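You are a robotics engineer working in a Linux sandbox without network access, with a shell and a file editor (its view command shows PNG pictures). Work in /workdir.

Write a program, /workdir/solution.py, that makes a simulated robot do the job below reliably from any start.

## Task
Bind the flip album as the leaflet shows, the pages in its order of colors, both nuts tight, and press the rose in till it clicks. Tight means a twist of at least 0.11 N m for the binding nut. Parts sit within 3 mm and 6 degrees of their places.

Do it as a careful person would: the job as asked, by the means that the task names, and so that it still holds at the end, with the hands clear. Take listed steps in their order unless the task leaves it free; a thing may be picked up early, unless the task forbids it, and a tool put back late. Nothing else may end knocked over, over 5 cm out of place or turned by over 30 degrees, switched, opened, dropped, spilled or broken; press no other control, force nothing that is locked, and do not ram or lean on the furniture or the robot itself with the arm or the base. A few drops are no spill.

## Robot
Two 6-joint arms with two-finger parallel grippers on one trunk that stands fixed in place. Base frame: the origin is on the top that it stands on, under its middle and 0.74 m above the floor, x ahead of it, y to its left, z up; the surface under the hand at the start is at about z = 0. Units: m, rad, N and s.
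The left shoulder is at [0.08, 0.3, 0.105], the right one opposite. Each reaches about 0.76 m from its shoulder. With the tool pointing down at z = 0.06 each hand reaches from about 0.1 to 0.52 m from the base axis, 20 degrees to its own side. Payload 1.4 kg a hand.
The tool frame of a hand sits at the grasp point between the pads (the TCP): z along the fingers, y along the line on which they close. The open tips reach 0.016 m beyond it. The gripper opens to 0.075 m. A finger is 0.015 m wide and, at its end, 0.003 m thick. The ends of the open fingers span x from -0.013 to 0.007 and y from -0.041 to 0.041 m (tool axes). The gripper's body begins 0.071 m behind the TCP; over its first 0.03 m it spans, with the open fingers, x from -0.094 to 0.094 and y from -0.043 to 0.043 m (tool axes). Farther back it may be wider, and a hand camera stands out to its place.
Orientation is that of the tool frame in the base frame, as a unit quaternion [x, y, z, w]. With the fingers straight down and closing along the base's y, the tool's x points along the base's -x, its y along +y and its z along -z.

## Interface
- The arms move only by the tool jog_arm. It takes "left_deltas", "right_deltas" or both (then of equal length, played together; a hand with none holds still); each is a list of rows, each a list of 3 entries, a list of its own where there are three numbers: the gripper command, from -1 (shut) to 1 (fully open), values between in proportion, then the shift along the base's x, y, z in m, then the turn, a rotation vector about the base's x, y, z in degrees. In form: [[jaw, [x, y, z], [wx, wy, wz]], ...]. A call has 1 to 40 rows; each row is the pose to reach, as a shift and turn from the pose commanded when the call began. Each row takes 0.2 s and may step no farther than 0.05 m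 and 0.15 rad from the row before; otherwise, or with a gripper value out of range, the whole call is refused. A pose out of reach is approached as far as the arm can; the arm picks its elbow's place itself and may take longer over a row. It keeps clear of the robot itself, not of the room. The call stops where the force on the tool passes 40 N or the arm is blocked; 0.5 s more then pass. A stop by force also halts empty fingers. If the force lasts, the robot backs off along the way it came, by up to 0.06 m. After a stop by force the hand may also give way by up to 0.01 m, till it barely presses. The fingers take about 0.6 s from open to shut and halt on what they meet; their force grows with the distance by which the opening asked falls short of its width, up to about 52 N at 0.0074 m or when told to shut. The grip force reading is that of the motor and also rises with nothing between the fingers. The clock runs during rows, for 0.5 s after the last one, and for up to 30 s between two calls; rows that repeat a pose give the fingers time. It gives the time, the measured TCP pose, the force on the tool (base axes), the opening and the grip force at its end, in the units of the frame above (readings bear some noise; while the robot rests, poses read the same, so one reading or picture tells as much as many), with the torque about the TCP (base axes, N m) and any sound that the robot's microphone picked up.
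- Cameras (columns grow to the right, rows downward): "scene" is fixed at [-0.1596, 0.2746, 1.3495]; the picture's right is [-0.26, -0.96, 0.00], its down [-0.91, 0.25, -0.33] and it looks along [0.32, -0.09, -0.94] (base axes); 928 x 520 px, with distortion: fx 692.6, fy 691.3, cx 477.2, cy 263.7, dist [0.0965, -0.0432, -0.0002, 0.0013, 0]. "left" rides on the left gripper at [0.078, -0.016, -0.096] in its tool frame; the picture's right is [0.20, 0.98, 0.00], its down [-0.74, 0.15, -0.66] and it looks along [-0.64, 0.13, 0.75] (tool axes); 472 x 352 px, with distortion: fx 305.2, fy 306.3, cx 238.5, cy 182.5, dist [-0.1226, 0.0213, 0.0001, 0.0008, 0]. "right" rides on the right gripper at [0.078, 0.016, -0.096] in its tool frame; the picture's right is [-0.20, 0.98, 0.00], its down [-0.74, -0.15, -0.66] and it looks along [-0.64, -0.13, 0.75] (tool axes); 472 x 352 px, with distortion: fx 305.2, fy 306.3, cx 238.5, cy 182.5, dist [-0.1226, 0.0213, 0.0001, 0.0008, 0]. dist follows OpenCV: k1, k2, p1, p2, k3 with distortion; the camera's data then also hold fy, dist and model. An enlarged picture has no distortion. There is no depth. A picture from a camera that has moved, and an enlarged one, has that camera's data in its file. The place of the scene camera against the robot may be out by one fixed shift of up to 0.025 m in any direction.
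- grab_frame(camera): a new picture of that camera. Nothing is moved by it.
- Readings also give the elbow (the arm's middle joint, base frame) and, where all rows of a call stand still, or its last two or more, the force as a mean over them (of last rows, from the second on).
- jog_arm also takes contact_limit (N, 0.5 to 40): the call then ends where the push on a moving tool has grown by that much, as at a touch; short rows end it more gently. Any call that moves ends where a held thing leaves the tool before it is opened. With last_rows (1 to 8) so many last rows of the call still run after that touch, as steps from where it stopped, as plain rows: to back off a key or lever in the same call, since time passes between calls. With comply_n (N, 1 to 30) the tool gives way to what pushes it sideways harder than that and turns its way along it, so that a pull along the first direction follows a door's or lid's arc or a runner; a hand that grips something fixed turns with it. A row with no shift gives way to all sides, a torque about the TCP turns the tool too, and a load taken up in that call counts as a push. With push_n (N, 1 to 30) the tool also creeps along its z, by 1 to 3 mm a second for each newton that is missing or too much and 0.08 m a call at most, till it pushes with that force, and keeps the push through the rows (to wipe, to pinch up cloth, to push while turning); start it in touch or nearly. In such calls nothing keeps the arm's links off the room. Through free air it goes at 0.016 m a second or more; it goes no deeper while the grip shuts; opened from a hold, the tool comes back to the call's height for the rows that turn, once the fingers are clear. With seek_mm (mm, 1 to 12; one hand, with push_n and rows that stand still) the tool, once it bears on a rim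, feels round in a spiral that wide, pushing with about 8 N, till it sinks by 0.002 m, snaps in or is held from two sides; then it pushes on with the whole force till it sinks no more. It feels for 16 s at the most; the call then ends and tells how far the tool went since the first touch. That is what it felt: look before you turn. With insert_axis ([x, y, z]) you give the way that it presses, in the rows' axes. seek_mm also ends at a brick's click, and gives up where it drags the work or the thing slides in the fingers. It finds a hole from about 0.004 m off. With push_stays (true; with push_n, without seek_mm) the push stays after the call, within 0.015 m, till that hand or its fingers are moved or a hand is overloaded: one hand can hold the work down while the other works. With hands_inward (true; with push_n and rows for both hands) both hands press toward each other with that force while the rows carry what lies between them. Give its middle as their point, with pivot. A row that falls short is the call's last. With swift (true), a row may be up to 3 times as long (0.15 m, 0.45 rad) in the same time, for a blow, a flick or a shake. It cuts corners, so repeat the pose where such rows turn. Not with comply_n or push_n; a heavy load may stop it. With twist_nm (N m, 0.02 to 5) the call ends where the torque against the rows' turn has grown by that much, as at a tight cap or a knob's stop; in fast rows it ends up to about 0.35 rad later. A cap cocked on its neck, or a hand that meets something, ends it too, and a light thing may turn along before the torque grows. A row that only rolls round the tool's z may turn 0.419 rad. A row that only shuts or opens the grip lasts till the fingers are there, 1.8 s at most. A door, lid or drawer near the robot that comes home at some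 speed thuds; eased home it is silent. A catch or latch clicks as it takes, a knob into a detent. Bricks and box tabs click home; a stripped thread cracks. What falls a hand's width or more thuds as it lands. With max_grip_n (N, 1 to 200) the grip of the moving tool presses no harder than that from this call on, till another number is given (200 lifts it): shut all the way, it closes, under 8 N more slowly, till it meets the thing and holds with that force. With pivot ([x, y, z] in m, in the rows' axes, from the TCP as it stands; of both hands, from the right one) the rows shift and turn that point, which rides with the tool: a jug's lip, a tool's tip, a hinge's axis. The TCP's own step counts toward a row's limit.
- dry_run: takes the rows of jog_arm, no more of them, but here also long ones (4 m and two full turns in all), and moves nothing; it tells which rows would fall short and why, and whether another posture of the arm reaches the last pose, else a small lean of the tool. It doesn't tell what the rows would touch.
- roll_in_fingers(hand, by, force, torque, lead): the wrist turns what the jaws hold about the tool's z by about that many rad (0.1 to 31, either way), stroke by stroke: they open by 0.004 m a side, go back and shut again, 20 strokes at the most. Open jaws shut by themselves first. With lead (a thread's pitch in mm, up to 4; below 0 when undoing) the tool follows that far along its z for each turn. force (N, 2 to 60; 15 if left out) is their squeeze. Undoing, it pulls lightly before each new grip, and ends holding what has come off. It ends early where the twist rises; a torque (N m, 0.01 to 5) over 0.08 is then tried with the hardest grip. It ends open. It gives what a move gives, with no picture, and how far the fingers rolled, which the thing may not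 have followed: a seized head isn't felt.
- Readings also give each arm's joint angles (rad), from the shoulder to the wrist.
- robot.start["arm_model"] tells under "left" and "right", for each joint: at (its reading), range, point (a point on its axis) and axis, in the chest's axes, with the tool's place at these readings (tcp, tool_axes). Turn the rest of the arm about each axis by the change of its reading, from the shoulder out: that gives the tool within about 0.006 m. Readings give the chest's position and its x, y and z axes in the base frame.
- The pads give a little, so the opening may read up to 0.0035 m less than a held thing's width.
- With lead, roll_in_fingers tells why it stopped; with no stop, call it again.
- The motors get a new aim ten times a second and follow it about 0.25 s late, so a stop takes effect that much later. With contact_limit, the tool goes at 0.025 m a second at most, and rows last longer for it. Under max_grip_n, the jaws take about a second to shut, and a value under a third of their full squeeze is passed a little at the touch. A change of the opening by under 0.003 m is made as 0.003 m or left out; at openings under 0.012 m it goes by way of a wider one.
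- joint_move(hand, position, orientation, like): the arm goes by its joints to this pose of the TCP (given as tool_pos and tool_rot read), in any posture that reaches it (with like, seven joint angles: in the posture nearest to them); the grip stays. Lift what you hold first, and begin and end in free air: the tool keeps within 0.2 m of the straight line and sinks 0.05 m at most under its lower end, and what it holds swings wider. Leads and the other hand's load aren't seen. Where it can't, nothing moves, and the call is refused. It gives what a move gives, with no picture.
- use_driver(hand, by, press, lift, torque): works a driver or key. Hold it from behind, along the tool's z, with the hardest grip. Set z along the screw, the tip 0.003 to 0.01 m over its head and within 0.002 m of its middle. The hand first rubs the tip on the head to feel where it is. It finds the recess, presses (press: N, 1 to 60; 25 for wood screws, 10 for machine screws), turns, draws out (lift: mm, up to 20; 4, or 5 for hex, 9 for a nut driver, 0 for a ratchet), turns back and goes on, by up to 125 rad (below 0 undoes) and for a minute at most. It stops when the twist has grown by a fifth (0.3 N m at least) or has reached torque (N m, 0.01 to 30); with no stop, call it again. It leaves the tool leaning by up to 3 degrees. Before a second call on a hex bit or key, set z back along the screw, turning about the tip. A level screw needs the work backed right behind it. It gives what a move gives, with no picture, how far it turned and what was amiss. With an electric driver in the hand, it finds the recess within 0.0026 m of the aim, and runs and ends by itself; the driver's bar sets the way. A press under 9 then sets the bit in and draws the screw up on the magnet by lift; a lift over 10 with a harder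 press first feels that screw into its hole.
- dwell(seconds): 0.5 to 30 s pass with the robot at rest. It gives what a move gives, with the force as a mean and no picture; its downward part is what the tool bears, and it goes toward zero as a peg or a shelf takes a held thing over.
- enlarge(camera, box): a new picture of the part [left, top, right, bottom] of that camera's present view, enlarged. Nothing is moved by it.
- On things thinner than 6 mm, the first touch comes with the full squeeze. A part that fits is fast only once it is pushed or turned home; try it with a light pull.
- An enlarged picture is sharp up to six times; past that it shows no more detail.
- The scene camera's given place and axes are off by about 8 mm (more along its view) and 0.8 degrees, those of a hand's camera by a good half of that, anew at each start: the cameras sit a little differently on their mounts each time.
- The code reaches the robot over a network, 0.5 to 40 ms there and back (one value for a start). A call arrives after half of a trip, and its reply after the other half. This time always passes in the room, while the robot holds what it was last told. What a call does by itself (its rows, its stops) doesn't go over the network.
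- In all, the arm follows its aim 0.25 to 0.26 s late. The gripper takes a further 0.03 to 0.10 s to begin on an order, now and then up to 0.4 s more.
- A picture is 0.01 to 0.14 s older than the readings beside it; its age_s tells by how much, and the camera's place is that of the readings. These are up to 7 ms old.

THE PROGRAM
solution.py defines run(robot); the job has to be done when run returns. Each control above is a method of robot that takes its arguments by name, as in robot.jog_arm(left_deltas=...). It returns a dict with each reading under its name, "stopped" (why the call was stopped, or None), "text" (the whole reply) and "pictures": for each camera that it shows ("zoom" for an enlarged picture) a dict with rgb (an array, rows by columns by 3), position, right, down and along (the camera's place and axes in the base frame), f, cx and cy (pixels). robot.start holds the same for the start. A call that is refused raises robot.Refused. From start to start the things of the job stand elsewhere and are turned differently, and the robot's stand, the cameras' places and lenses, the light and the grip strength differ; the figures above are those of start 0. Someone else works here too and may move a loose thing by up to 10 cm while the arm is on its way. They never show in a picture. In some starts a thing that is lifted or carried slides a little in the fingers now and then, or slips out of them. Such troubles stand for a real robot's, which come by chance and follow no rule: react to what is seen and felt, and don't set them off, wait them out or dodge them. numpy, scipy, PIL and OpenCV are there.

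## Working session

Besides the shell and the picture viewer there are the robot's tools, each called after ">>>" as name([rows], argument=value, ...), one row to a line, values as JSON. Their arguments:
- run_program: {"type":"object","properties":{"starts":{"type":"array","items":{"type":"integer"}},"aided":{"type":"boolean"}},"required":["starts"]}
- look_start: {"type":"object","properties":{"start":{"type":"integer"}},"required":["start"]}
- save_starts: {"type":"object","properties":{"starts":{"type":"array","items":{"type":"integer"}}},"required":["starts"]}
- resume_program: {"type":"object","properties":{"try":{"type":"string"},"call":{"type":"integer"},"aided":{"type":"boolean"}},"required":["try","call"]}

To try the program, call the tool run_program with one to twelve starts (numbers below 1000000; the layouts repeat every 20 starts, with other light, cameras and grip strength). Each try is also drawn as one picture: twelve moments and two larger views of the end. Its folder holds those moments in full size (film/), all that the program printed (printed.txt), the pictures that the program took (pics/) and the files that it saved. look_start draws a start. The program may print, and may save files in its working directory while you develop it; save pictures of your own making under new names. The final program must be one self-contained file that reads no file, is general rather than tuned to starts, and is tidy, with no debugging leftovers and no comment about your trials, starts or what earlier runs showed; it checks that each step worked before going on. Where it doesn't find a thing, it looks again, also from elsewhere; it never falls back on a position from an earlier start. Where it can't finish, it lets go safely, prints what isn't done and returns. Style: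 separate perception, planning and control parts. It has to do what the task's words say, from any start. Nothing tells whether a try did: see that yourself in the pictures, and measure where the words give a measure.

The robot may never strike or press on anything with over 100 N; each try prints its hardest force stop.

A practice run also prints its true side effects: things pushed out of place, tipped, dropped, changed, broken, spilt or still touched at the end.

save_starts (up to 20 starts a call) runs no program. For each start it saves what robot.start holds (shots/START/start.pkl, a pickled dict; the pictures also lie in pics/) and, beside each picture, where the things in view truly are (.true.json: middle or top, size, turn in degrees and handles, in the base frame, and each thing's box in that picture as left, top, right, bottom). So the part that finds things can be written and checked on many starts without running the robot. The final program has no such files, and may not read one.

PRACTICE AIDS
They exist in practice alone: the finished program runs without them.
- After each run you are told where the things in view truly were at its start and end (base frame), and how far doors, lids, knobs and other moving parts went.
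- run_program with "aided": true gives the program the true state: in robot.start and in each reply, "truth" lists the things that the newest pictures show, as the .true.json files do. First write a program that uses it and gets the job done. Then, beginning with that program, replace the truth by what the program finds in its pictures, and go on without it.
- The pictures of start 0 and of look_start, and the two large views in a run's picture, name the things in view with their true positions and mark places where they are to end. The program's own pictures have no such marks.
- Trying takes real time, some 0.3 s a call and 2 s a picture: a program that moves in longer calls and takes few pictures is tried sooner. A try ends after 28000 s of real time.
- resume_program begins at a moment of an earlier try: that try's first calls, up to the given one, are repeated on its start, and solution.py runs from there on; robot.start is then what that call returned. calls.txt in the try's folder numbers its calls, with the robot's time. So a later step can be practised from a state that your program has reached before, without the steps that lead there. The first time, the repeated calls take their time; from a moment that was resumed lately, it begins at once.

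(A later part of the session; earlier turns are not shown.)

```bash
cd /workdir && ls -la src dev old && wc -l src/*.py && cat src/a_geometry.py src/b_parts.py src/b_robot.py
```

```text
dev:
total 200
drwxr-xr-x  2 agent agent 4096 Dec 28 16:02 .
drwxr-xr-x 11 agent agent 4096 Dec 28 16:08 ..
-rw-r--r--  1 agent agent 1666 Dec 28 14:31 an5.py
-rw-r--r--  1 agent agent 1008 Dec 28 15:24 an6.py
-rw-r--r--  1 agent agent  518 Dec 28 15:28 an7.py
-rw-r--r--  1 agent agent  646 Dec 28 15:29 an8.py
-rwxr-xr-x  1 agent agent  194 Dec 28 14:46 build.sh
-rw-r--r--  1 agent agent 2525 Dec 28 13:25 cal1.py
-rw-r--r--  1 agent agent 2140 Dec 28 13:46 cal2.py
-rw-r--r--  1 agent agent 1908 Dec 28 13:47 cal3.py
-rw-r--r--  1 agent agent 2357 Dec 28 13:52 cal4.py
-rw-r--r--  1 agent agent 1236 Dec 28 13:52 colstat.py
-rw-r--r--  1 agent agent  853 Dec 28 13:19 e1.py
-rw-r--r--  1 agent agent 1680 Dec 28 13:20 e2.py
-rw-r--r--  1 agent agent 2025 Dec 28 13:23 e3.py
-rw-r--r--  1 agent agent 1952 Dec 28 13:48 e4.py
-rw-r--r--  1 agent agent 1338 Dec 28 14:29 e5.py
-rw-r--r--  1 agent agent 2004 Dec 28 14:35 e6.py
-rw-r--r--  1 agent agent 1470 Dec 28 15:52 e7.py
-rw-r--r--  1 agent agent  965 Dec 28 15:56 e8.py
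-rw-r--r--  1 agent agent 3856 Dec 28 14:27 fing1.py
-rw-r--r--  1 agent agent 2171 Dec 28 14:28 fing2.py
-rw-r--r--  1 agent agent 4801 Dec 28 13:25 fit0.py
-rw-r--r--  1 agent agent 3692 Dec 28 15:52 hooks.py
-rw-r--r--  1 agent agent 1770 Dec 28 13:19 kin0.py
-rw-r--r--  1 agent agent 1170 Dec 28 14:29 lag.py
-rw-r--r--  1 agent agent 3363 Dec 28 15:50 load.py
-rw-r--r--  1 agent agent   57 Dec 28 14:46 m1.py
-rw-r--r--  1 agent agent  908 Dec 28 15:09 m2.py
-rw-r--r--  1 agent agent  191 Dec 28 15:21 m3.py
-rw-r--r--  1 agent agent 1025 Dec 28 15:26 m4.py
-rw-r--r--  1 agent agent  703 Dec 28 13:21 mont.py
-rw-r--r--  1 agent agent  520 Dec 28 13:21 rect.py
-rw-r--r--  1 agent agent  936 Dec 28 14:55 show.py
-rw-r--r--  1 agent agent  497 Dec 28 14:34 t1.py
-rw-r--r--  1 agent agent 1092 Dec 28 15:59 t10.py
-rw-r--r--  1 agent agent  899 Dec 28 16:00 t11.py
-rw-r--r--  1 agent agent 2006 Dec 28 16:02 t12.py
-rw-r--r--  1 agent agent  890 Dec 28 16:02 t13.py
-rw-r--r--  1 agent agent  838 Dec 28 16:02 t14.py
-rw-r--r--  1 agent agent 1628 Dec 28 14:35 t2.py
-rw-r--r--  1 agent agent 1832 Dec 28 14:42 t3.py
-rw-r--r--  1 agent agent  548 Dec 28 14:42 t4.py
-rw-r--r--  1 agent agent  823 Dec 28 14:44 t5.py
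-rw-r--r--  1 agent agent 1267 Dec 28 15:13 t6.py
-rw-r--r--  1 agent agent  327 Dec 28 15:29 t7.py
-rw-r--r--  1 agent agent  349 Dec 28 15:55 t8.py
-rw-r--r--  1 agent agent 1371 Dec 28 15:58 t9.py
-rw-r--r--  1 agent agent 1421 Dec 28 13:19 x0.py

old:
total 24
drwxr-xr-x  2 agent agent  4096 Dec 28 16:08 .
drwxr-xr-x 11 agent agent  4096 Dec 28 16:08 ..
-rw-r--r--  1 agent agent 16048 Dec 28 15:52 h_job.py

src:
total 120
drwxr-xr-x  2 agent agent  4096 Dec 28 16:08 .
drwxr-xr-x 11 agent agent  4096 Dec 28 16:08 ..
-rw-r--r--  1 agent agent  3077 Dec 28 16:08 a_geometry.py
-rw-r--r--  1 agent agent  7384 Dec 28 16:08 b_parts.py
-rw-r--r--  1 agent agent  7256 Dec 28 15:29 b_robot.py
-rw-r--r--  1 agent agent 12441 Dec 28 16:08 c_view.py
-rw-r--r--  1 agent agent  6613 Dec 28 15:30 d_boards.py
-rw-r--r--  1 agent agent  8659 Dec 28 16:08 d_turned.py
-rw-r--r--  1 agent agent  3498 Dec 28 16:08 e_calibration.py
-rw-r--r--  1 agent agent  7022 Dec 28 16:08 e_world.py
-rw-r--r--  1 agent agent  9663 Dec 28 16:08 f_plan.py
-rw-r--r--  1 agent agent  8103 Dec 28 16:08 g_control.py
-rw-r--r--  1 agent agent  8580 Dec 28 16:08 h_look.py
-rw-r--r--  1 agent agent 10265 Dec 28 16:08 i_handle.py
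  128 src/a_geometry.py
  145 src/b_parts.py
  144 src/b_robot.py
  232 src/c_view.py
  125 src/d_boards.py
  142 src/d_turned.py
   63 src/e_calibration.py
  165 src/e_world.py
  189 src/f_plan.py
  167 src/g_control.py
  163 src/h_look.py
  197 src/i_handle.py
 1860 total
"""Binds the flip album: stacks spacers, pages and cover on the posts, tightens both nuts, presses the rose in.

Parts of this file: geometry, part models, perception, calibration, planning, control, the job.
Poses are 4 x 4 matrices in metres. The world frame has the table top at z = 0.
"""
import copy
import functools
import itertools
import weakref

import cv2
import numpy as np
from scipy.spatial.transform import Rotation

# ---------------------------------------------------------------------------------------------- geometry

MM = 1e-3
DEG = np.pi / 180
EX, EY, EZ = np.eye(3)


def turn(vector):
    return cv2.Rodrigues(np.asarray(vector, float))[0]


def turn_vector(rotation):
    axis = np.array([rotation[2, 1] - rotation[1, 2], rotation[0, 2] - rotation[2, 0], rotation[1, 0] - rotation[0, 1]])
    cosine, sine = (np.trace(rotation) - 1) / 2, np.sqrt(axis @ axis) / 2
    if cosine < -0.99:
        return Rotation.from_matrix(rotation).as_rotvec()
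    return axis / 2 * (np.arctan2(sine, cosine) / sine if sine > 1e-9 else 1.0)


def pose(rotation=None, position=(0, 0, 0)):
    result = np.eye(4)
    if rotation is not None:
        result[:3, :3] = rotation
    result[:3, 3] = position
    return result


def flat_pose(x, y, z, yaw):
    return pose(turn(EZ * yaw), (x, y, z))


def inverse(p):
    return pose(p[:3, :3].T, -p[:3, :3].T @ p[:3, 3])


def apply(p, points):
    return np.asarray(points, float) @ p[:3, :3].T + p[:3, 3]


def lowest(p, points):
    return float(apply(p, points)[:, 2].min())


def shifted(p, offset):
    return pose(p[:3, :3], p[:3, 3] + offset)


def raised(p, height):
    return shifted(p, EZ * height)


def pose_from(vector):
    return pose(turn(vector[3:]), vector[:3])


def pose_vector(p):
    return np.r_[p[:3, 3], turn_vector(p[:3, :3])]


def between(a, b, part):
    rotation = turn(turn_vector(b[:3, :3] @ a[:3, :3].T) * part) @ a[:3, :3]
    return pose(rotation, a[:3, 3] + (b[:3, 3] - a[:3, 3]) * part)


def gap_between(a, b, lever=0.04):
    gap = pose_vector(inverse(a) @ b)
    return length(np.r_[gap[:3], gap[3:] * lever])


def nearest_rotation(matrix):
    u, _, vt = np.linalg.svd(matrix)
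    return u @ vt


def yaw_of(p):
    return np.arctan2(p[1, 0], p[0, 0])


def tilt_of(p):
    return np.arccos(np.clip(p[2, 2], -1, 1))


def levelled(p, z=None):
    return flat_pose(p[0, 3], p[1, 3], p[2, 3] if z is None else z, yaw_of(p))


def wrap(angle):
    return (angle + np.pi) % (2 * np.pi) - np.pi


def unit(vector):
    return vector / (np.linalg.norm(vector, axis=-1, keepdims=True) + 1e-12)


def length(vector):
    return float(np.linalg.norm(vector))


def skew(v):
    return np.array([[0, -v[2], v[1]], [v[2], 0, -v[0]], [-v[1], v[0], 0]])


def adjoint(p):
    """Carries a small motion (shift, turn) from the frame p to the frame that p is given in."""
    result = np.zeros((6, 6))
    result[:3, :3] = result[3:, 3:] = p[:3, :3]
    result[:3, 3:] = skew(p[:3, 3]) @ p[:3, :3]
    return result


def pose_information(*spreads):
    return np.diag(1 / np.square(spreads))


# ------------------------------------------------------------------------------------------- part models
# A board's frame lies in the middle of its underside: x along it, y toward its spine, z up.

MAT_TOP = 6 * MM
REST_TOP = 15 * MM
HALF_LENGTH = 65 * MM
HOLE_X = 45 * MM
HOLE_Y = 20 * MM
POST_TOP = 53 * MM
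ROSE_HOLE = np.array([40, -10, 4]) * MM
TAB_Y = {"pink": 16, "yellow": 7.25, "green": -1.5, "blue": -10.25, "purple": -19}


class Edges:
    """Groups of points on the edges of a board, each with the direction in which the board's own colour lies."""

    def __init__(self, groups):
        rows = np.vstack(groups)
        self.points = rows[:, :3] * MM
        self.inward = np.c_[rows[:, 3:5], np.zeros(len(rows))]
        self.wall = rows[:, 5] * MM
        self.on_print = rows[:, 6] > 0
        self.group = np.concatenate([np.full(len(group), index) for index, group in enumerate(groups)])
        self.weight = np.sqrt(15 / np.bincount(self.group))[self.group] * np.where(self.on_print, 0.6, 1.0)

    @staticmethod
    def line(a, b, z, inward, wall=0.0, on_print=False):
        a, b = np.array(a, float), np.array(b, float)
        count = max(6, int(length(b - a) / 2.5))
        along = (np.arange(count)[:, None] + 0.5) / count
        return np.c_[a + (b - a) * along, np.tile([z, *inward, wall, on_print], (count, 1))]

    @staticmethod
    def box(x0, x1, y0, y1, z, corner, colour_inside=True, **more):
        s = 1 if colour_inside else -1
        return [Edges.line((x0 + corner, y0), (x1 - corner, y0), z, (0, s), **more),
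                Edges.line((x0 + corner, y1), (x1 - corner, y1), z, (0, -s), **more),
                Edges.line((x0, y0 + corner), (x0, y1 - corner), z, (s, 0), **more),
                Edges.line((x1, y0 + corner), (x1, y1 - corner), z, (-s, 0), **more)]

    @staticmethod
    def hole(x, y, radius, z):
        angle = np.arange(14) * 2 * np.pi / 14
        out = np.c_[np.cos(angle), np.sin(angle)]
        return [np.c_[out * radius + (x, y), np.full(14, z), out, np.zeros((14, 2))]]


def patch(xs, ys, z):
    return np.array([(x, y, z) for x in xs for y in ys], float).reshape(-1, 3) * MM


class Board:
    """A flat part: cover, page or spacer. Sizes are given in mm.

    Besides its edges it has points that show its colour and, on a cover, points that lie on light paper.
    """

    def __init__(self, name, colour, half_width, thickness, panel=0.0):
        self.name, self.colour = name, colour
        self.half_width, self.thickness, self.height = half_width * MM, thickness * MM, (thickness + panel) * MM
        self.width = 2 * self.half_width
        self.hole_y = 0.0 if name == "spacer" else HOLE_Y
        top = thickness + panel + 0.5
        groups = Edges.box(-65, 65, -half_width, half_width, thickness, 1.5 if name == "spacer" else 5, wall=thickness)
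        self.coloured, self.light = patch(range(-30, 31, 10), [self.hole_y / MM], thickness), patch([], [], 0)
        if name != "back":
            groups += Edges.hole(-45, self.hole_y / MM, 2.9, thickness) + Edges.hole(45, self.hole_y / MM, 2.9, thickness)
        if name in TAB_Y:
            groups[3] = groups[3][np.abs(groups[3][:, 1] - TAB_Y[name]) > 7.5]
            groups += Edges.box(-54.3, 54.3, -21.95, 6.3, top, 2, on_print=True)
            groups += Edges.box(-56, 56, -23.8, 8.05, top, 2, False, wall=panel, on_print=True)
            self.coloured = np.vstack([self.coloured, patch((-20, -17, 17, 20), (-17, -14, -2, 1), top)])
        elif name == "back":
            groups += Edges.box(-56, 56, -23.8, 8.05, top, 2, False, wall=panel, on_print=True)
            self.light = patch((-52, -20, -17, 17, 20, 52), (-18, 2), top)
        elif name == "front":
            groups += Edges.hole(40, -10, 3.2, thickness)
            groups += Edges.box(-57.1, 19.1, -20.05, 2.15, top, 3, False, on_print=True)
            self.coloured = np.vstack([self.coloured, patch((25, 57), (-18, -8, 2), thickness)])
            self.light = patch(range(-50, 15, 9), (-18, 0), top)
        self.edges = Edges(groups)
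        self.bounds = np.array([(-65, -half_width, 0), (73 if name in TAB_Y else 65, half_width, thickness + panel)]) * MM
        low, high = self.bounds
        self.points = np.array([(x, y, z) for x in np.linspace(low[0], high[0], 7) for y in (low[1], 0, high[1]) for z in (0, high[2])])

    def corners(self, margin=0.0):
        x, y = HALF_LENGTH + margin, self.half_width + margin
        return np.array([(sx * x, sy * y, z) for z in (0, self.thickness) for sx in (-1, 1) for sy in (-1, 1)])

    def holes(self):
        return np.array([(x, self.hole_y, 0) for x in (-HOLE_X, HOLE_X)])


BOARDS = {board.name: board for board in (
    Board("back", "red", 28, 4, 4), Board("front", "red", 28, 4), Board("spacer", "wood", 8, 4),
    Board("purple", "purple", 28, 3), Board("pink", "red", 28, 3, 4),
    *(Board(name, name, 28, 3, 4) for name in ("yellow", "green", "blue")))}


class Piece:
    """A convex turned solid: its profile as (radius, z) from below, its colour and how true its outline is."""

    def __init__(self, profile, colour, roughness=0.0):
        self.profile, self.colour, self.roughness = np.array(profile, float) * MM, colour, roughness * MM


class Turned:
    """A round part. Its frame lies on its axis, at the height where the fingers take it."""

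    def __init__(self, name, pieces, width, tilts, main_colours):
        self.name, self.pieces, self.width, self.main_colours = name, pieces, width * MM, main_colours
        self.tilts = np.array(tilts) * DEG
        self.points = np.vstack([turned_points(piece.profile) for piece in pieces])
        self.bounds = np.array([self.points.min(0), self.points.max(0)])
        self.foot, self.top = self.bounds[:, 2]
        self.attitudes = [turn(EZ * heading * DEG) @ turn(EY * tilt * DEG)
                          for tilt in tilts for heading in (range(0, 360, 30) if tilt % 180 else [0])]

    def standing(self, rotation, floor):
        """The height of its frame when it rests on a floor."""
        return floor - (self.points @ rotation[2]).min()

    def unrest(self, place):
        """The angle between a pose and the nearest one in which it rests on a level floor."""
        return float(np.abs(self.tilts - tilt_of(place)).min())


def ring(count):
    angle = np.arange(count) * 2 * np.pi / count
    return np.c_[np.cos(angle), np.sin(angle)]


def turned_points(profile, count=16):
    return np.array([(*(radius * out), z) for radius, z in profile for out in (ring(count) if radius else [np.zeros(2)])])


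POST_THREAD = Piece([(2.5, 43.5), (2.5, 51.5), (1.35, 53), (0, 53)], "brass")
NUT = Turned("nut", [Piece([(0, -13.1), (3.25, -13.05), (0, -13)], "hole"),
                     Piece([(0, -13), (8, -13), (8, -7), (0, -7)], "brass"),
                     Piece([(0, -7), (8, -7), (11.2, -3.9), (11.2, 3.6), (10.1, 5), (0, 5)], "brass", 0.3),
                     Piece([(0, 5), (3.25, 5.05), (0, 5.1)], "hole")], 22, (0, 90, 180), {"brass": 1, "hole": 2})
ROSE = Turned("rose", [Piece([(0, -11), (2.2, -11), (3, -10.2), (3, -7), (0, -7)], "wood"),
                       Piece([(0, -7), (8.7, -7), (10.25, -5.6), (10.25, -5.3), (0, -5.3)], "leaf"),
                       Piece([(0, -5.3), (9, -5.3), (11.4, 4.1), (6, 8), (0, 8)], "paper", 0.9)], 22, (0, 27, 90, 180),
              {"leaf": 3, "paper": 1})
# ------------------------------------------------------------------------------------------- robot model

FULL_OPENING = 75 * MM
TIP = 16 * MM
TIP_HALF_WIDTH = 6.5 * MM
POINTING_DOWN = np.diag([-1.0, 1, -1])
# The outline of the finger on the +y side in the tool's frame, with y counted from its pad.
FINGER_OUTLINE = np.array([(8, 22.1, -50), (7.6, 6.8, -12.1), (6.7, 2.5, 16), (6.7, 0, 16), (-6.4, -0.3, 16),
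                           (-53.9, 2.2, -38)]) * MM
# Cross sections of a finger: z, x from, x to, y from, y to.
FINGER_SECTIONS = np.array([(16, -6.5, 6.7, 0, 2.6), (-12, -31, 7.6, 0, 7), (-53, -60, 8, 2, 25),
                            (-72, -60, 8, 2, 25)]) * MM
PALM = np.array([(x, y, z) for x in (-60, 8) for y in (-75, 75) for z in (-80, -67)]) * MM


def on_finger(points, side, opening):
    return (points + EY * opening / 2) * (1, side, 1)


def section_corners(sections):
    return np.array([(x, y, z) for z, x0, x1, y0, y1 in sections for x in (x0, x1) for y in (y0, y1)])


@functools.lru_cache(maxsize=64)
def hand_points(opening):
    """Points on the fingers, the gripper's body and the camera, in the tool's frame."""
    heights = np.array([16, 12, 7, 0, -8, -18, -30, -42, -56]) * MM
    sections = np.stack([np.interp(-heights, -FINGER_SECTIONS[:, 0], column) for column in FINGER_SECTIONS.T], 1)
    finger = np.array([(x, y, z) for z, x0, x1, y0, y1 in sections
                       for x in np.linspace(x0, x1, 2 + int((x1 - x0) / 0.012)) for y in (y0, y1)])
    body = np.array([(x, y, z) for x in (-85, -55, -25, 10) for y in (-50, 0, 50) for z in (-71, -130)]) * MM
    camera = np.array([(x, y, z) for x in (55, 100) for y in (-38, 0, 38) for z in (-80, -125)]) * MM
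    return np.vstack([on_finger(finger, -1, opening), on_finger(finger, 1, opening), body, camera])


def hand_rotation(heading, tilt=0.0):
    """Fingers down, camera looking toward the heading; with a tilt the fingers point that way, too."""
    return turn(EZ * heading) @ turn(-EY * tilt) @ POINTING_DOWN


class Chain:
    """An arm's kinematics as its readings have it."""

    USED = [0, 1, 3, 4, 5, 6]
    LINK_MASSES = np.array([1.4, 1.0, 0.4, 0.4, 0.7])

    def __init__(self, start, side):
        model, chest = start["arm_model"][side], np.array(start["chest position"])
        self.rest = np.array(model["at"])[self.USED]
        self.low, self.high = np.array(model["range"])[self.USED].T
        self.points = np.array(model["point"])[self.USED] + chest
        self.axes = unit(np.array(model["axis"])[self.USED])
        self.tool = pose(nearest_rotation(np.array(model["tool_axes"]).T), np.array(model["tcp"]) + chest)
        self.screws = np.zeros((6, 4, 4))
        for screw, axis, point in zip(self.screws, self.axes, self.points):
            screw[:3, :3], screw[:3, 3] = skew(axis), np.cross(point, axis)

    def frames(self, joints):
        """The tool's pose, and a point on each joint's axis with its direction."""
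        angles = (joints - self.rest)[:, None, None]
        links = np.eye(4) + np.sin(angles) * self.screws + (1 - np.cos(angles)) * (self.screws @ self.screws)
        for index in range(1, 6):
            links[index] = links[index - 1] @ links[index]
        points = np.einsum("jab,jb->ja", links[:, :3, :3], self.points) + links[:, :3, 3]
        return links[5] @ self.tool, points, np.einsum("jab,jb->ja", links[:, :3, :3], self.axes)

    def hand(self, joints):
        return self.frames(joints)[0]

    def weight_torques(self, joints):
        tool, p, axes = self.frames(joints)
        centres = np.array([(p[1] + p[2]) / 2, (p[2] + p[3]) / 2, p[3], p[4], (p[5] + tool[:3, 3]) / 2])
        carried = (np.arange(5) >= np.arange(6)[:, None] - 1) * self.LINK_MASSES
        levers = carried @ centres - carried.sum(1)[:, None] * p
        return 9.8 * (levers[:, 0] * axes[:, 1] - levers[:, 1] * axes[:, 0])

    def margin(self, joints):
        return float(np.minimum(joints - self.low, self.high - joints).min())

    def nearest(self, goal, joints, lever=0.1, spare=0.03):
        """The joint angles that bring the hand nearest to a goal, and by how much it misses.

        The lever turns errors of rotation into lengths; a short one lets the hand lean to get there.
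        """
        weights, low, high = np.repeat([1.0, lever], 3), self.low + spare, self.high - spare
        joints = np.clip(joints, low, high)
        for _ in range(40):
            hand, points, axes = self.frames(joints)
            error = weights * np.r_[goal[:3, 3] - hand[:3, 3], turn_vector(goal[:3, :3] @ hand[:3, :3].T)]
            slopes = np.c_[np.cross(axes, hand[:3, 3] - points), axes].T * weights[:, None]
            damping = np.eye(6) * (1e-9 + 0.002 * length(error) * lever)
            step = np.linalg.solve(slopes.T @ slopes + damping, slopes.T @ error)
            slopes[:, ((joints <= low) & (step < 0)) | ((joints >= high) & (step > 0))] = 0
            step = np.linalg.solve(slopes.T @ slopes + damping, slopes.T @ error)
            if np.abs(step).max() < 2e-5:
                break
            joints = np.clip(joints + step * min(1.0, 0.4 / np.abs(step).max()), low, high)
        return joints, length(error)

    def solve(self, goal, spare=0.03):
        """The joint angles for a pose of the hand, or None."""
        seed = np.array([-self.bearing(goal[:3, 3]), 0.2, 1.8, 1.0, np.pi / 2, 0.0])
        seed[5] = wrap(yaw_of(goal) - yaw_of(self.hand(seed)))
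        joints, miss = self.nearest(goal, seed, spare=spare)
        return joints if miss < 0.3 * MM else None

    def bearing(self, point):
        return np.arctan2(point[1] - self.points[0, 1], point[0] - self.points[0, 0])

    def radius(self, point):
        return length(point[:2] - self.points[0, :2])

    def around(self, radius, bearing, z=0.0):
        return np.array([*(self.points[0, :2] + radius * np.array([np.cos(bearing), np.sin(bearing)])), z])


class CalibratedChain(Chain):
    """The arm as it truly stands: base, joint zeros, sag under its own weight and hand are all a little off."""

    USUAL = np.r_[np.zeros(12), np.repeat([0.04, 1.15], 3) * DEG, 0, 0, 1.5 * MM, np.zeros(3)]
    SPREAD = np.r_[np.repeat([5 * MM, 0.7 * DEG], 3), np.repeat([1.2, 2.5], 3) * DEG,
                   np.repeat([0.03, 0.3], 3) * DEG, np.repeat([1.2 * MM, 0.4 * DEG], 3)]

    def __init__(self, start, side):
        super().__init__(start, side)
        self.plain = Chain(start, side)
        self.adopt(self.USUAL)

    def adopt(self, errors):
        self.errors = errors
        self.base, self.flange = pose_from(errors[:6]), pose_from(errors[18:])

    def frames(self, joints):
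        sag = self.errors[12:18] * self.plain.weight_torques(joints)
        tool, points, axes = self.plain.frames(joints + self.errors[6:12] + sag)
        return self.base @ tool @ self.flange, apply(self.base, points), axes @ self.base[:3, :3].T

    def sensitivity(self, joints):
        """The hand's pose, and its small motion in the world for a change of each of the errors."""
        hand, points, axes = self.frames(joints)
        screws = np.c_[np.cross(points, axes), axes].T
        return hand, np.hstack([np.eye(6), screws, screws * self.plain.weight_torques(joints), adjoint(hand)])
```

```bash
cd /workdir && cat src/c_view.py src/d_boards.py
```

```text
# -------------------------------------------------------------------------------------------- perception

# Hue with its spread in degrees, least and greatest saturation, least chroma.
COLOURS = {"red": (350, 24, 0.22, 2, 0.07), "yellow": (49, 11, 0.40, 2, 0.16), "green": (110, 38, 0.20, 2, 0.08),
           "blue": (213, 16, 0.29, 2, 0.13), "purple": (275, 26, 0.22, 2, 0.08), "wood": (32, 11, 0.32, 2, 0.11),
           "brass": (46, 19, 0.34, 2, 0.08), "leaf": (100, 42, 0.20, 2, 0.02), "paper": (34, 22, 0.12, 0.52, 0.012)}


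def hue_saturation_value(colours):
    hsv = cv2.cvtColor(np.asarray(colours, np.float32).reshape(1, -1, 3) / 255, cv2.COLOR_RGB2HSV)
    return np.moveaxis(hsv.reshape(np.shape(colours)), -1, 0)


def ramp(values, middle, width):
    return np.clip((values - middle) / width + 0.5, 0, 1)


def colour_score(colours, name):
    h, s, v = hue_saturation_value(colours)
    if name == "hole":
        return ramp(-v, -0.55 * np.median(v[colour_score(colours, "brass") >= min(0.5, colour_score(colours, "brass").max())]), 0.1)
    hue, spread, least, greatest, chroma = COLOURS[name]
    off = np.abs((h - hue + 180) % 360 - 180)
    return (ramp(-off, -spread, 0.6 * spread) * ramp(s, least, 0.1) * ramp(-s, -greatest, 0.1)
            * ramp(s * v, chroma, 0.6 * chroma))


class View:
    """One picture with its lens, the camera's pose in the world and a mask of what the hand hides."""

    def __init__(self, picture, camera=None):
        self.rgb = np.ascontiguousarray(picture["rgb"])
        self.image = self.rgb.astype(np.float32)
        self.height, self.width = self.rgb.shape[:2]
        self.focal = np.array([picture["f"], picture.get("fy", picture["f"])], float)
        self.centre = np.array([picture["cx"], picture["cy"]], float)
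        self.dist = np.array(picture.get("dist", np.zeros(5)), float)
        axes = nearest_rotation(np.array([picture["right"], picture["down"], picture["along"]], float).T)
        self.reported = pose(axes, picture["position"])
        self.camera = self.reported if camera is None else camera
        self.hidden = np.zeros((self.height, self.width), np.uint8)
        self.joints, self.opening = None, FULL_OPENING

    def pixels(self, points):
        """Projects points given in the camera's frame."""
        depth = np.maximum(points[..., 2], 1e-3)
        x, y = points[..., 0] / depth, points[..., 1] / depth
        k1, k2, p1, p2, k3 = self.dist
        r2 = np.minimum(x * x + y * y, 1.6)
        gain = 1 + r2 * (k1 + r2 * (k2 + r2 * k3))
        bent = np.stack([x * gain + 2 * p1 * x * y + p2 * (r2 + 2 * x * x),
                         y * gain + p1 * (r2 + 2 * y * y) + 2 * p2 * x * y], -1)
        return bent * self.focal + self.centre

    def project(self, points):
        return self.pixels(apply(inverse(self.camera), points))

    def rays(self, pixels):
        """Unit rays in the camera's frame."""
        lens = np.array([[self.focal[0], 0, self.centre[0]], [0, self.focal[1], self.centre[1]], [0, 0, 1]])
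        flat = cv2.undistortPoints(np.asarray(pixels, float).reshape(-1, 1, 2), lens, self.dist)[:, 0]
        return unit(np.c_[flat, np.ones(len(flat))])

    def on_plane(self, pixels, z):
        rays = self.rays(pixels) @ self.camera[:3, :3].T
        return self.camera[:3, 3] + rays * ((z - self.camera[2, 3]) / np.minimum(rays[:, 2], -1e-3))[:, None]

    def sample(self, pixels, image=None):
        image = self.image if image is None else image
        grid = pixels.reshape(len(pixels), -1, 2).astype(np.float32)
        values = cv2.remap(image, grid[..., 0], grid[..., 1], cv2.INTER_LINEAR, borderMode=cv2.BORDER_REPLICATE)
        return values.reshape(pixels.shape[:-1] + image.shape[2:])

    def shows(self, pixels, border=4, hidden=None):
        hidden = self.hidden if hidden is None else hidden
        u, v = pixels[..., 0], pixels[..., 1]
        inside = (u > border) & (u < self.width - 1 - border) & (v > border) & (v < self.height - 1 - border)
        return inside & (hidden[np.clip(v, 0, self.height - 1).astype(int), np.clip(u, 0, self.width - 1).astype(int)] == 0)

    def hide(self, points, margin=3, mask=None):
        """Masks the convex hull of points given in the camera's frame."""
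        mask = self.hidden if mask is None else mask
        hull = cv2.convexHull(np.clip(self.pixels(points), -4000, 4000).round().astype(np.int32))
        cv2.fillConvexPoly(mask, hull, 1)
        cv2.polylines(mask, [hull], True, 1, 2 * margin + 1)

    def covers(self, body, points):
        """Which of the points lie in the picture within the outline of a body, given by points of its own."""
        hull = cv2.convexHull(self.project(body).astype(np.float32))
        return np.array([cv2.pointPolygonTest(hull, tuple(pixel), True) > -2 for pixel in self.project(points)])

    def clutter(self, points):
        """For each point: 0 where the picture shows bare table or mat behind it, 1 where it shows something coloured."""
        pixels = self.project(points)
        _, saturation, value = hue_saturation_value(self.sample(pixels[:, None])[:, 0])
        return np.where(self.shows(pixels), ramp(saturation, 0.38, 0.1) * ramp(saturation * value, 0.07, 0.04), 0.4)

    def is_bare(self, points):
        """Whether the picture shows one plain surface at all these points."""
        pixels = self.project(points)
        brightness = self.sample(pixels[:, None])[:, 0].mean(1)
        return self.shows(pixels).all() and self.clutter(points).max() < 0.5 and brightness.max() < 1.7 * brightness.min()

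    def hide_fingers(self, mount):
        self.hidden[:] = 0
        pieces = [on_finger(section_corners(FINGER_SECTIONS[index:index + 2]), side, self.opening)
                  for index in range(len(FINGER_SECTIONS) - 1) for side in (-1, 1)]
        for piece in pieces + [PALM]:
            self.hide(apply(inverse(mount), piece))


def edge_profiles(view, pixels, normals, reach):
    """Colours across edges in steps of half a pixel, from 3 pixels before the reach to 3 beyond it."""
    steps = np.arange(-reach - 3, reach + 3.01, 0.5)
    along = np.c_[-normals[:, 1], normals[:, 0]]
    grid = (pixels[:, None, None] + steps[None, :, None, None] * normals[:, None, None]
            + np.array([-1, 0, 1])[None, None, :, None] * along[:, None, None])
    return view.sample(grid).mean(2)


def strongest_edges(profiles, likeness, reach):
    """Offset and strength of the clearest step in each profile that has the wanted colour just before it."""
    slope = np.linalg.norm(profiles[:, 2:] - profiles[:, :-2], axis=2)
    offsets = np.arange(-reach, reach + 0.01, 0.5)
    step = slope[:, 5:-5]
    score = (np.minimum(step, 30) + 0.02 * step) * likeness[:, 3:-9] * np.exp(-0.5 * (offsets / reach) ** 2)
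    rows, best = np.arange(len(score))[:, None], score.argmax(1) + 5
    for _ in range(2):
        best = np.clip(best + slope[rows, best[:, None] + [-1, 0, 1]].argmax(1) - 1, 3, slope.shape[1] - 4)
    peak = slope[rows, best[:, None] + np.arange(-3, 4)]
    peak = np.maximum(peak - 0.5 * peak[:, 3:4], 0)
    return (best - 5) * 0.5 - reach + peak @ (np.arange(-3, 4) * 0.5) / (peak.sum(1) + 1e-6), score.max(1)


def colour_likeness(colours, wanted):
    """Near 1 for the wanted colour, also in shade."""
    ratio = np.log(colours + 12) - np.log(wanted + 12)
    shade = ratio.mean(-1)
    return np.exp(-((ratio - shade[..., None]) ** 2).sum(-1) / 0.22 ** 2 - (shade / 0.7) ** 2)


class Matches:
    """Model points with the picture edges found for them. Points of one edge form a group."""

    def __init__(self, points, targets, normals, weights, expected, groups=None):
        self.points, self.targets, self.normals = points, targets, normals
        self.weights, self.expected = weights, expected
        self.groups = np.zeros(len(points), int) if groups is None else groups

    @staticmethod
    def joined(many, group_step=20):
        fields = [np.concatenate([getattr(part, field) for part in many])
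                  for field in ("points", "targets", "normals", "weights", "expected")]
        return Matches(*fields, np.concatenate([part.groups + group_step * index for index, part in enumerate(many)]))

    def errors(self, view, seen):
        return ((self.targets - view.pixels(apply(seen, self.points))) * self.normals).sum(1)

    def slopes(self, view, seen):
        """How each error falls with a small shift and turn of the model in its own frame."""
        moved = view.pixels(apply(seen, self.points + np.vstack([np.zeros(3), np.eye(3) * 1e-5])[:, None]))
        shift = ((moved[1:] - moved[0]) * self.normals).sum(2).T / 1e-5
        return np.c_[shift, np.cross(self.points, shift)]


def match_board(view, board, seen, reach, place=None, hidden=None):
    """Looks for the edges of a board that lies at place within a model which the camera sees at seen."""
    place = np.eye(4) if place is None else place
    edges, where = board.edges, seen @ place
    toward = inverse(where)[:3, 3] - edges.points
    pixels, ahead, inside, foot = view.pixels(apply(where, edges.points + np.stack(
        [0 * edges.inward, np.cross(EZ, edges.inward) * 1e-4, edges.inward * 1e-4, -np.outer(edges.wall, EZ)])))
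    normals = unit(ahead - pixels)[:, ::-1] * (-1, 1)
    normals *= -np.sign(((inside - pixels) * normals).sum(1))[:, None]
    wall_width = ((foot - pixels) * normals).sum(1) * np.where(edges.on_print, -1, 1)
    expected = (view.shows(pixels, hidden=hidden) & (toward[:, 2] > 0.15 * np.linalg.norm(toward, axis=1))
                & ~(edges.on_print & (wall_width > 0.5)))
    colours = view.sample((pixels - normals * (reach / 2 + 2.5))[:, None])[:, 0]
    plain = expected & ~edges.on_print & (colour_score(colours, board.colour) > 0.3)
    weights, offsets = np.zeros((2, len(pixels)))
    if plain.sum() >= 6:
        profiles = edge_profiles(view, pixels, normals, reach)
        offsets, strength = strongest_edges(profiles, colour_likeness(profiles, np.median(colours[plain], 0)), reach)
        weights = edges.weight * np.where(wall_width > 0.5, 0.3, 1.0) * (expected & (strength > 2.5))
    return Matches(apply(place, edges.points), pixels + normals * offsets[:, None], normals, weights, expected, edges.group)


class Fit:
    """A model's pose in the camera's frame, with how well the picture bears it out."""

    def __init__(self, view, seen, matches, model):
        self.view, self.seen, self.matches, self.model = view, seen, matches, model
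        self.errors = matches.errors(view, seen)
        self.good = (matches.weights > 0) & (np.abs(self.errors) < 0.9)
        self.count = int(self.good.sum())
        self.extent = self.count / len(self.good)
        shown = np.bincount(matches.groups, matches.expected)
        found = np.bincount(matches.groups, self.good)
        self.share = float((found / np.maximum(shown, 8)).sum() / max(np.minimum(shown / 8, 1).sum(), 1))
        slopes = matches.slopes(view, seen)
        self.information = slopes.T @ (slopes * (matches.weights * self.good)[:, None]) / EDGE_NOISE ** 2
        flat = np.ix_([0, 1, 5], [0, 1, 5])
        self.spread = float(np.sqrt(np.linalg.inv((self.information + LOOSE_PRIOR)[flat]).diagonal() @ [1, 1, 0.05 ** 2]))

    @property
    def world(self):
        return self.view.camera @ self.seen


EDGE_NOISE = 0.7
LOOSE_PRIOR = pose_information(0.03, 0.03, 0.03, 0.15, 0.15, 0.3)


def fit_edges(view, match, seen, reaches, prior=None, information=LOOSE_PRIOR, model=None):
    """Moves a model till its edges lie on those in the picture. match(seen, reach) finds the edges."""
    prior = seen if prior is None else prior
    for reach in reaches:
        matches = match(seen, reach)
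        if not matches.weights.any():
            break
        for scale in (reach, 0.6 * reach, 0.4 * reach):
            errors, slopes = matches.errors(view, seen), matches.slopes(view, seen)
            weights = matches.weights / (1 + (errors / scale) ** 2) ** 2 / EDGE_NOISE ** 2
            pull = slopes.T @ (weights * errors) + information @ pose_vector(inverse(seen) @ prior)
            seen = seen @ pose_from(np.linalg.solve(slopes.T @ (slopes * weights[:, None]) + information, pull))
    return Fit(view, seen, matches, model)


def fit_board(view, board, seen, reaches=(8, 5, 3, 2), **prior):
    return fit_edges(view, lambda at, reach: match_board(view, board, at, reach), seen, reaches, model=board, **prior)


def finger_edges(view, seen, opening):
    """Points on the outline of both fingers, with their pixels and outward normals."""
    spans = ((0.1, 0.9, 14), (0.1, 0.88, 9), (0.45, 0.55, 2), (0.25, 0.8, 4), (0.1, 0.75, 16))
    segment = np.concatenate([np.full(span[2], index) for index, span in enumerate(spans)])
    along = np.concatenate([np.linspace(*span) for span in spans])[:, None]
    steps = np.diff(FINGER_OUTLINE, axis=0)[segment]
    points, ahead = (np.vstack([on_finger(FINGER_OUTLINE[segment] + steps * (along + extra), side, opening)
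                                for side in (-1, 1)]) for extra in (0, 0.01))
    pixels = view.pixels(apply(seen, points))
    tangents = unit(view.pixels(apply(seen, ahead)) - pixels)
    return points, pixels, np.c_[tangents[:, 1], -tangents[:, 0]] * np.repeat([1, -1], len(segment))[:, None]


def locate_mount(views, given):
    """The camera's true pose on the hand, from the dark fingers before the blend of many backgrounds."""
    blend = copy.copy(views[0])
    blend.image = np.mean([view.image for view in views], 0)
    blend.hidden = np.zeros_like(blend.hidden)
    grey = np.log(blend.image.mean(2) + 10)
    points, pixels, normals = finger_edges(blend, inverse(given), blend.opening)
    shifts = np.mgrid[-14:14.1, -14:14.1, -14:14.1:2].reshape(3, -1).T * MM
    moved = blend.pixels(apply(inverse(given), points + shifts[:, None]))
    contrast = blend.sample(moved + 2 * normals, grey) - blend.sample(moved - 2 * normals, grey)

    def match(seen, reach):
        points, pixels, normals = finger_edges(blend, seen, blend.opening)
        profiles = edge_profiles(blend, pixels, normals, reach)
        darkness = profiles.mean(2).min(1, keepdims=True) + 10
        offsets, strength = strongest_edges(profiles, (darkness / (profiles.mean(2) + 10)) ** 2, reach)
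        shown = blend.shows(pixels) & (pixels[:, 1] < 0.8 * blend.height)
        return Matches(points, pixels + normals * offsets[:, None], normals, 1.0 * (shown & (strength > 2.5)), shown)

    seen = inverse(given) @ pose(None, shifts[np.minimum(contrast, 0.5).sum(1).argmax()])
    return fit_edges(blend, match, seen, (4, 3, 2), information=pose_information(*np.repeat([0.01, 0.4 * DEG], 3)))


class Plan:
    """A picture laid flat on a level plane."""

    STEP = 2 * MM
    RANGE = 0.42

    def __init__(self, view, z):
        self.view, self.z = view, z
        cells = np.arange(-self.RANGE, self.RANGE, 5 * self.STEP)
        points = self.points(view.camera[0, 3] + cells, view.camera[1, 3] + cells)
        shown = points[self.shown(points)]
        low, high = (shown.min(0) - 0.04, shown.max(0) + 0.04) if len(shown) else (np.zeros(3), np.full(3, 0.1))
        self.grid = self.points(np.arange(low[0], high[0], self.STEP), np.arange(low[1], high[1], self.STEP))
        self.known = self.shown(self.grid)
        self.colours = view.sample(view.project(self.grid))

    def points(self, xs, ys):
        x, y = np.meshgrid(xs, ys)
        return np.stack([x, y, np.full_like(x, self.z)], -1)

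    def shown(self, points):
        local = apply(inverse(self.view.camera), points)
        distance = np.linalg.norm(local, axis=-1)
        return (local[..., 2] > 0.62 * distance) & (distance < self.RANGE) & self.view.shows(self.view.pixels(local))


@functools.lru_cache(maxsize=None)
def board_stencil(half_width, degrees):
    """Weights on a plan's cells: positive on a board's rim, less so within, negative around it."""
    x, y = np.meshgrid(*[np.arange(-39, 40) * Plan.STEP] * 2)
    cosine, sine = np.cos(degrees * DEG), np.sin(degrees * DEG)
    inside = np.minimum(HALF_LENGTH - np.abs(x * cosine + y * sine), half_width - np.abs(y * cosine - x * sine))
    weights = np.where(inside > 9 * MM, 0.15, np.clip(inside / (2 * MM), -1, 1)) * (inside > -7 * MM)
    return (weights / np.abs(weights).sum()).astype(np.float32)


def board_guesses(plan, board, count):
    """Likely poses of a board by its colour and outline."""
    score = ((2 * colour_score(plan.colours, board.colour) - 1) * plan.known).astype(np.float32)
    if (score > 0).sum() < 80:
        return []
    angles = range(0, 180, 5)
    fits = np.array([cv2.filter2D(score, -1, board_stencil(board.half_width, angle), borderType=cv2.BORDER_CONSTANT)
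                     for angle in angles])
    best, guesses = fits.max(0), []
    while len(guesses) < count and best.max() > 0.33:
        cell = np.unravel_index(best.argmax(), best.shape)
        guess = flat_pose(*plan.grid[cell][:2], plan.z - board.thickness, angles[fits[(slice(None), *cell)].argmax()] * DEG)
        local = np.abs(apply(inverse(guess), plan.grid))
        best[(local[..., 0] < HALF_LENGTH) & (local[..., 1] < 2 * board.half_width + 6 * MM)] = 0
        guesses.append(guess)
    return guesses


def looks_right(view, board, seen):
    """Whether the colours within the outline are those of the board."""
    for points, wanted in ((board.coloured, True), (board.light, False)):
        pixels = view.pixels(apply(seen, points))
        pixels = pixels[view.shows(pixels)]
        if len(pixels) > 2 and np.mean((colour_score(view.sample(pixels[:, None]), board.colour) > 0.2) == wanted) < 0.65:
            return False
    return True


def lying_prior(slack):
    """How far a board on the table is taken to be from a guess; slack is for an arm not yet calibrated."""
    return pose_information(0.02, 0.02, 8 * MM * slack, 2.5 * DEG * slack, 2.5 * DEG * slack, 0.3)


def find_boards(view, names, slack=1.0, height=0.012, share=0.84):
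    """Fits of those of the named boards that a picture shows clearly."""
    plan, guesses, found = Plan(view, height + 3 * MM), {}, []
    for board in (BOARDS[name] for name in names):
        if board.colour not in guesses:
            guesses[board.colour] = board_guesses(plan, board, 6 if board.name == "spacer" else 3)
        for guess in guesses[board.colour]:
            for yaw in (0,) if board.name == "spacer" else (0, np.pi):
                seen = inverse(view.camera) @ guess @ flat_pose(0, 0, 0, yaw)
                fit = fit_board(view, board, seen, (9, 6, 4, 2.5, 2), information=lying_prior(slack))
                if (fit.share > share and fit.extent > 0.4 and fit.spread < 1.0 * MM
                        and looks_right(view, board, fit.seen) and abs(fit.world[2, 3] - height) < 0.02 * slack):
                    found.append(fit)
    kept = []
    for fit in sorted(found, key=lambda fit: -fit.share):
        if all(length(fit.world[:3, 3] - other.world[:3, 3]) > 15 * MM for other in kept):
            kept.append(fit)
    return kept
```

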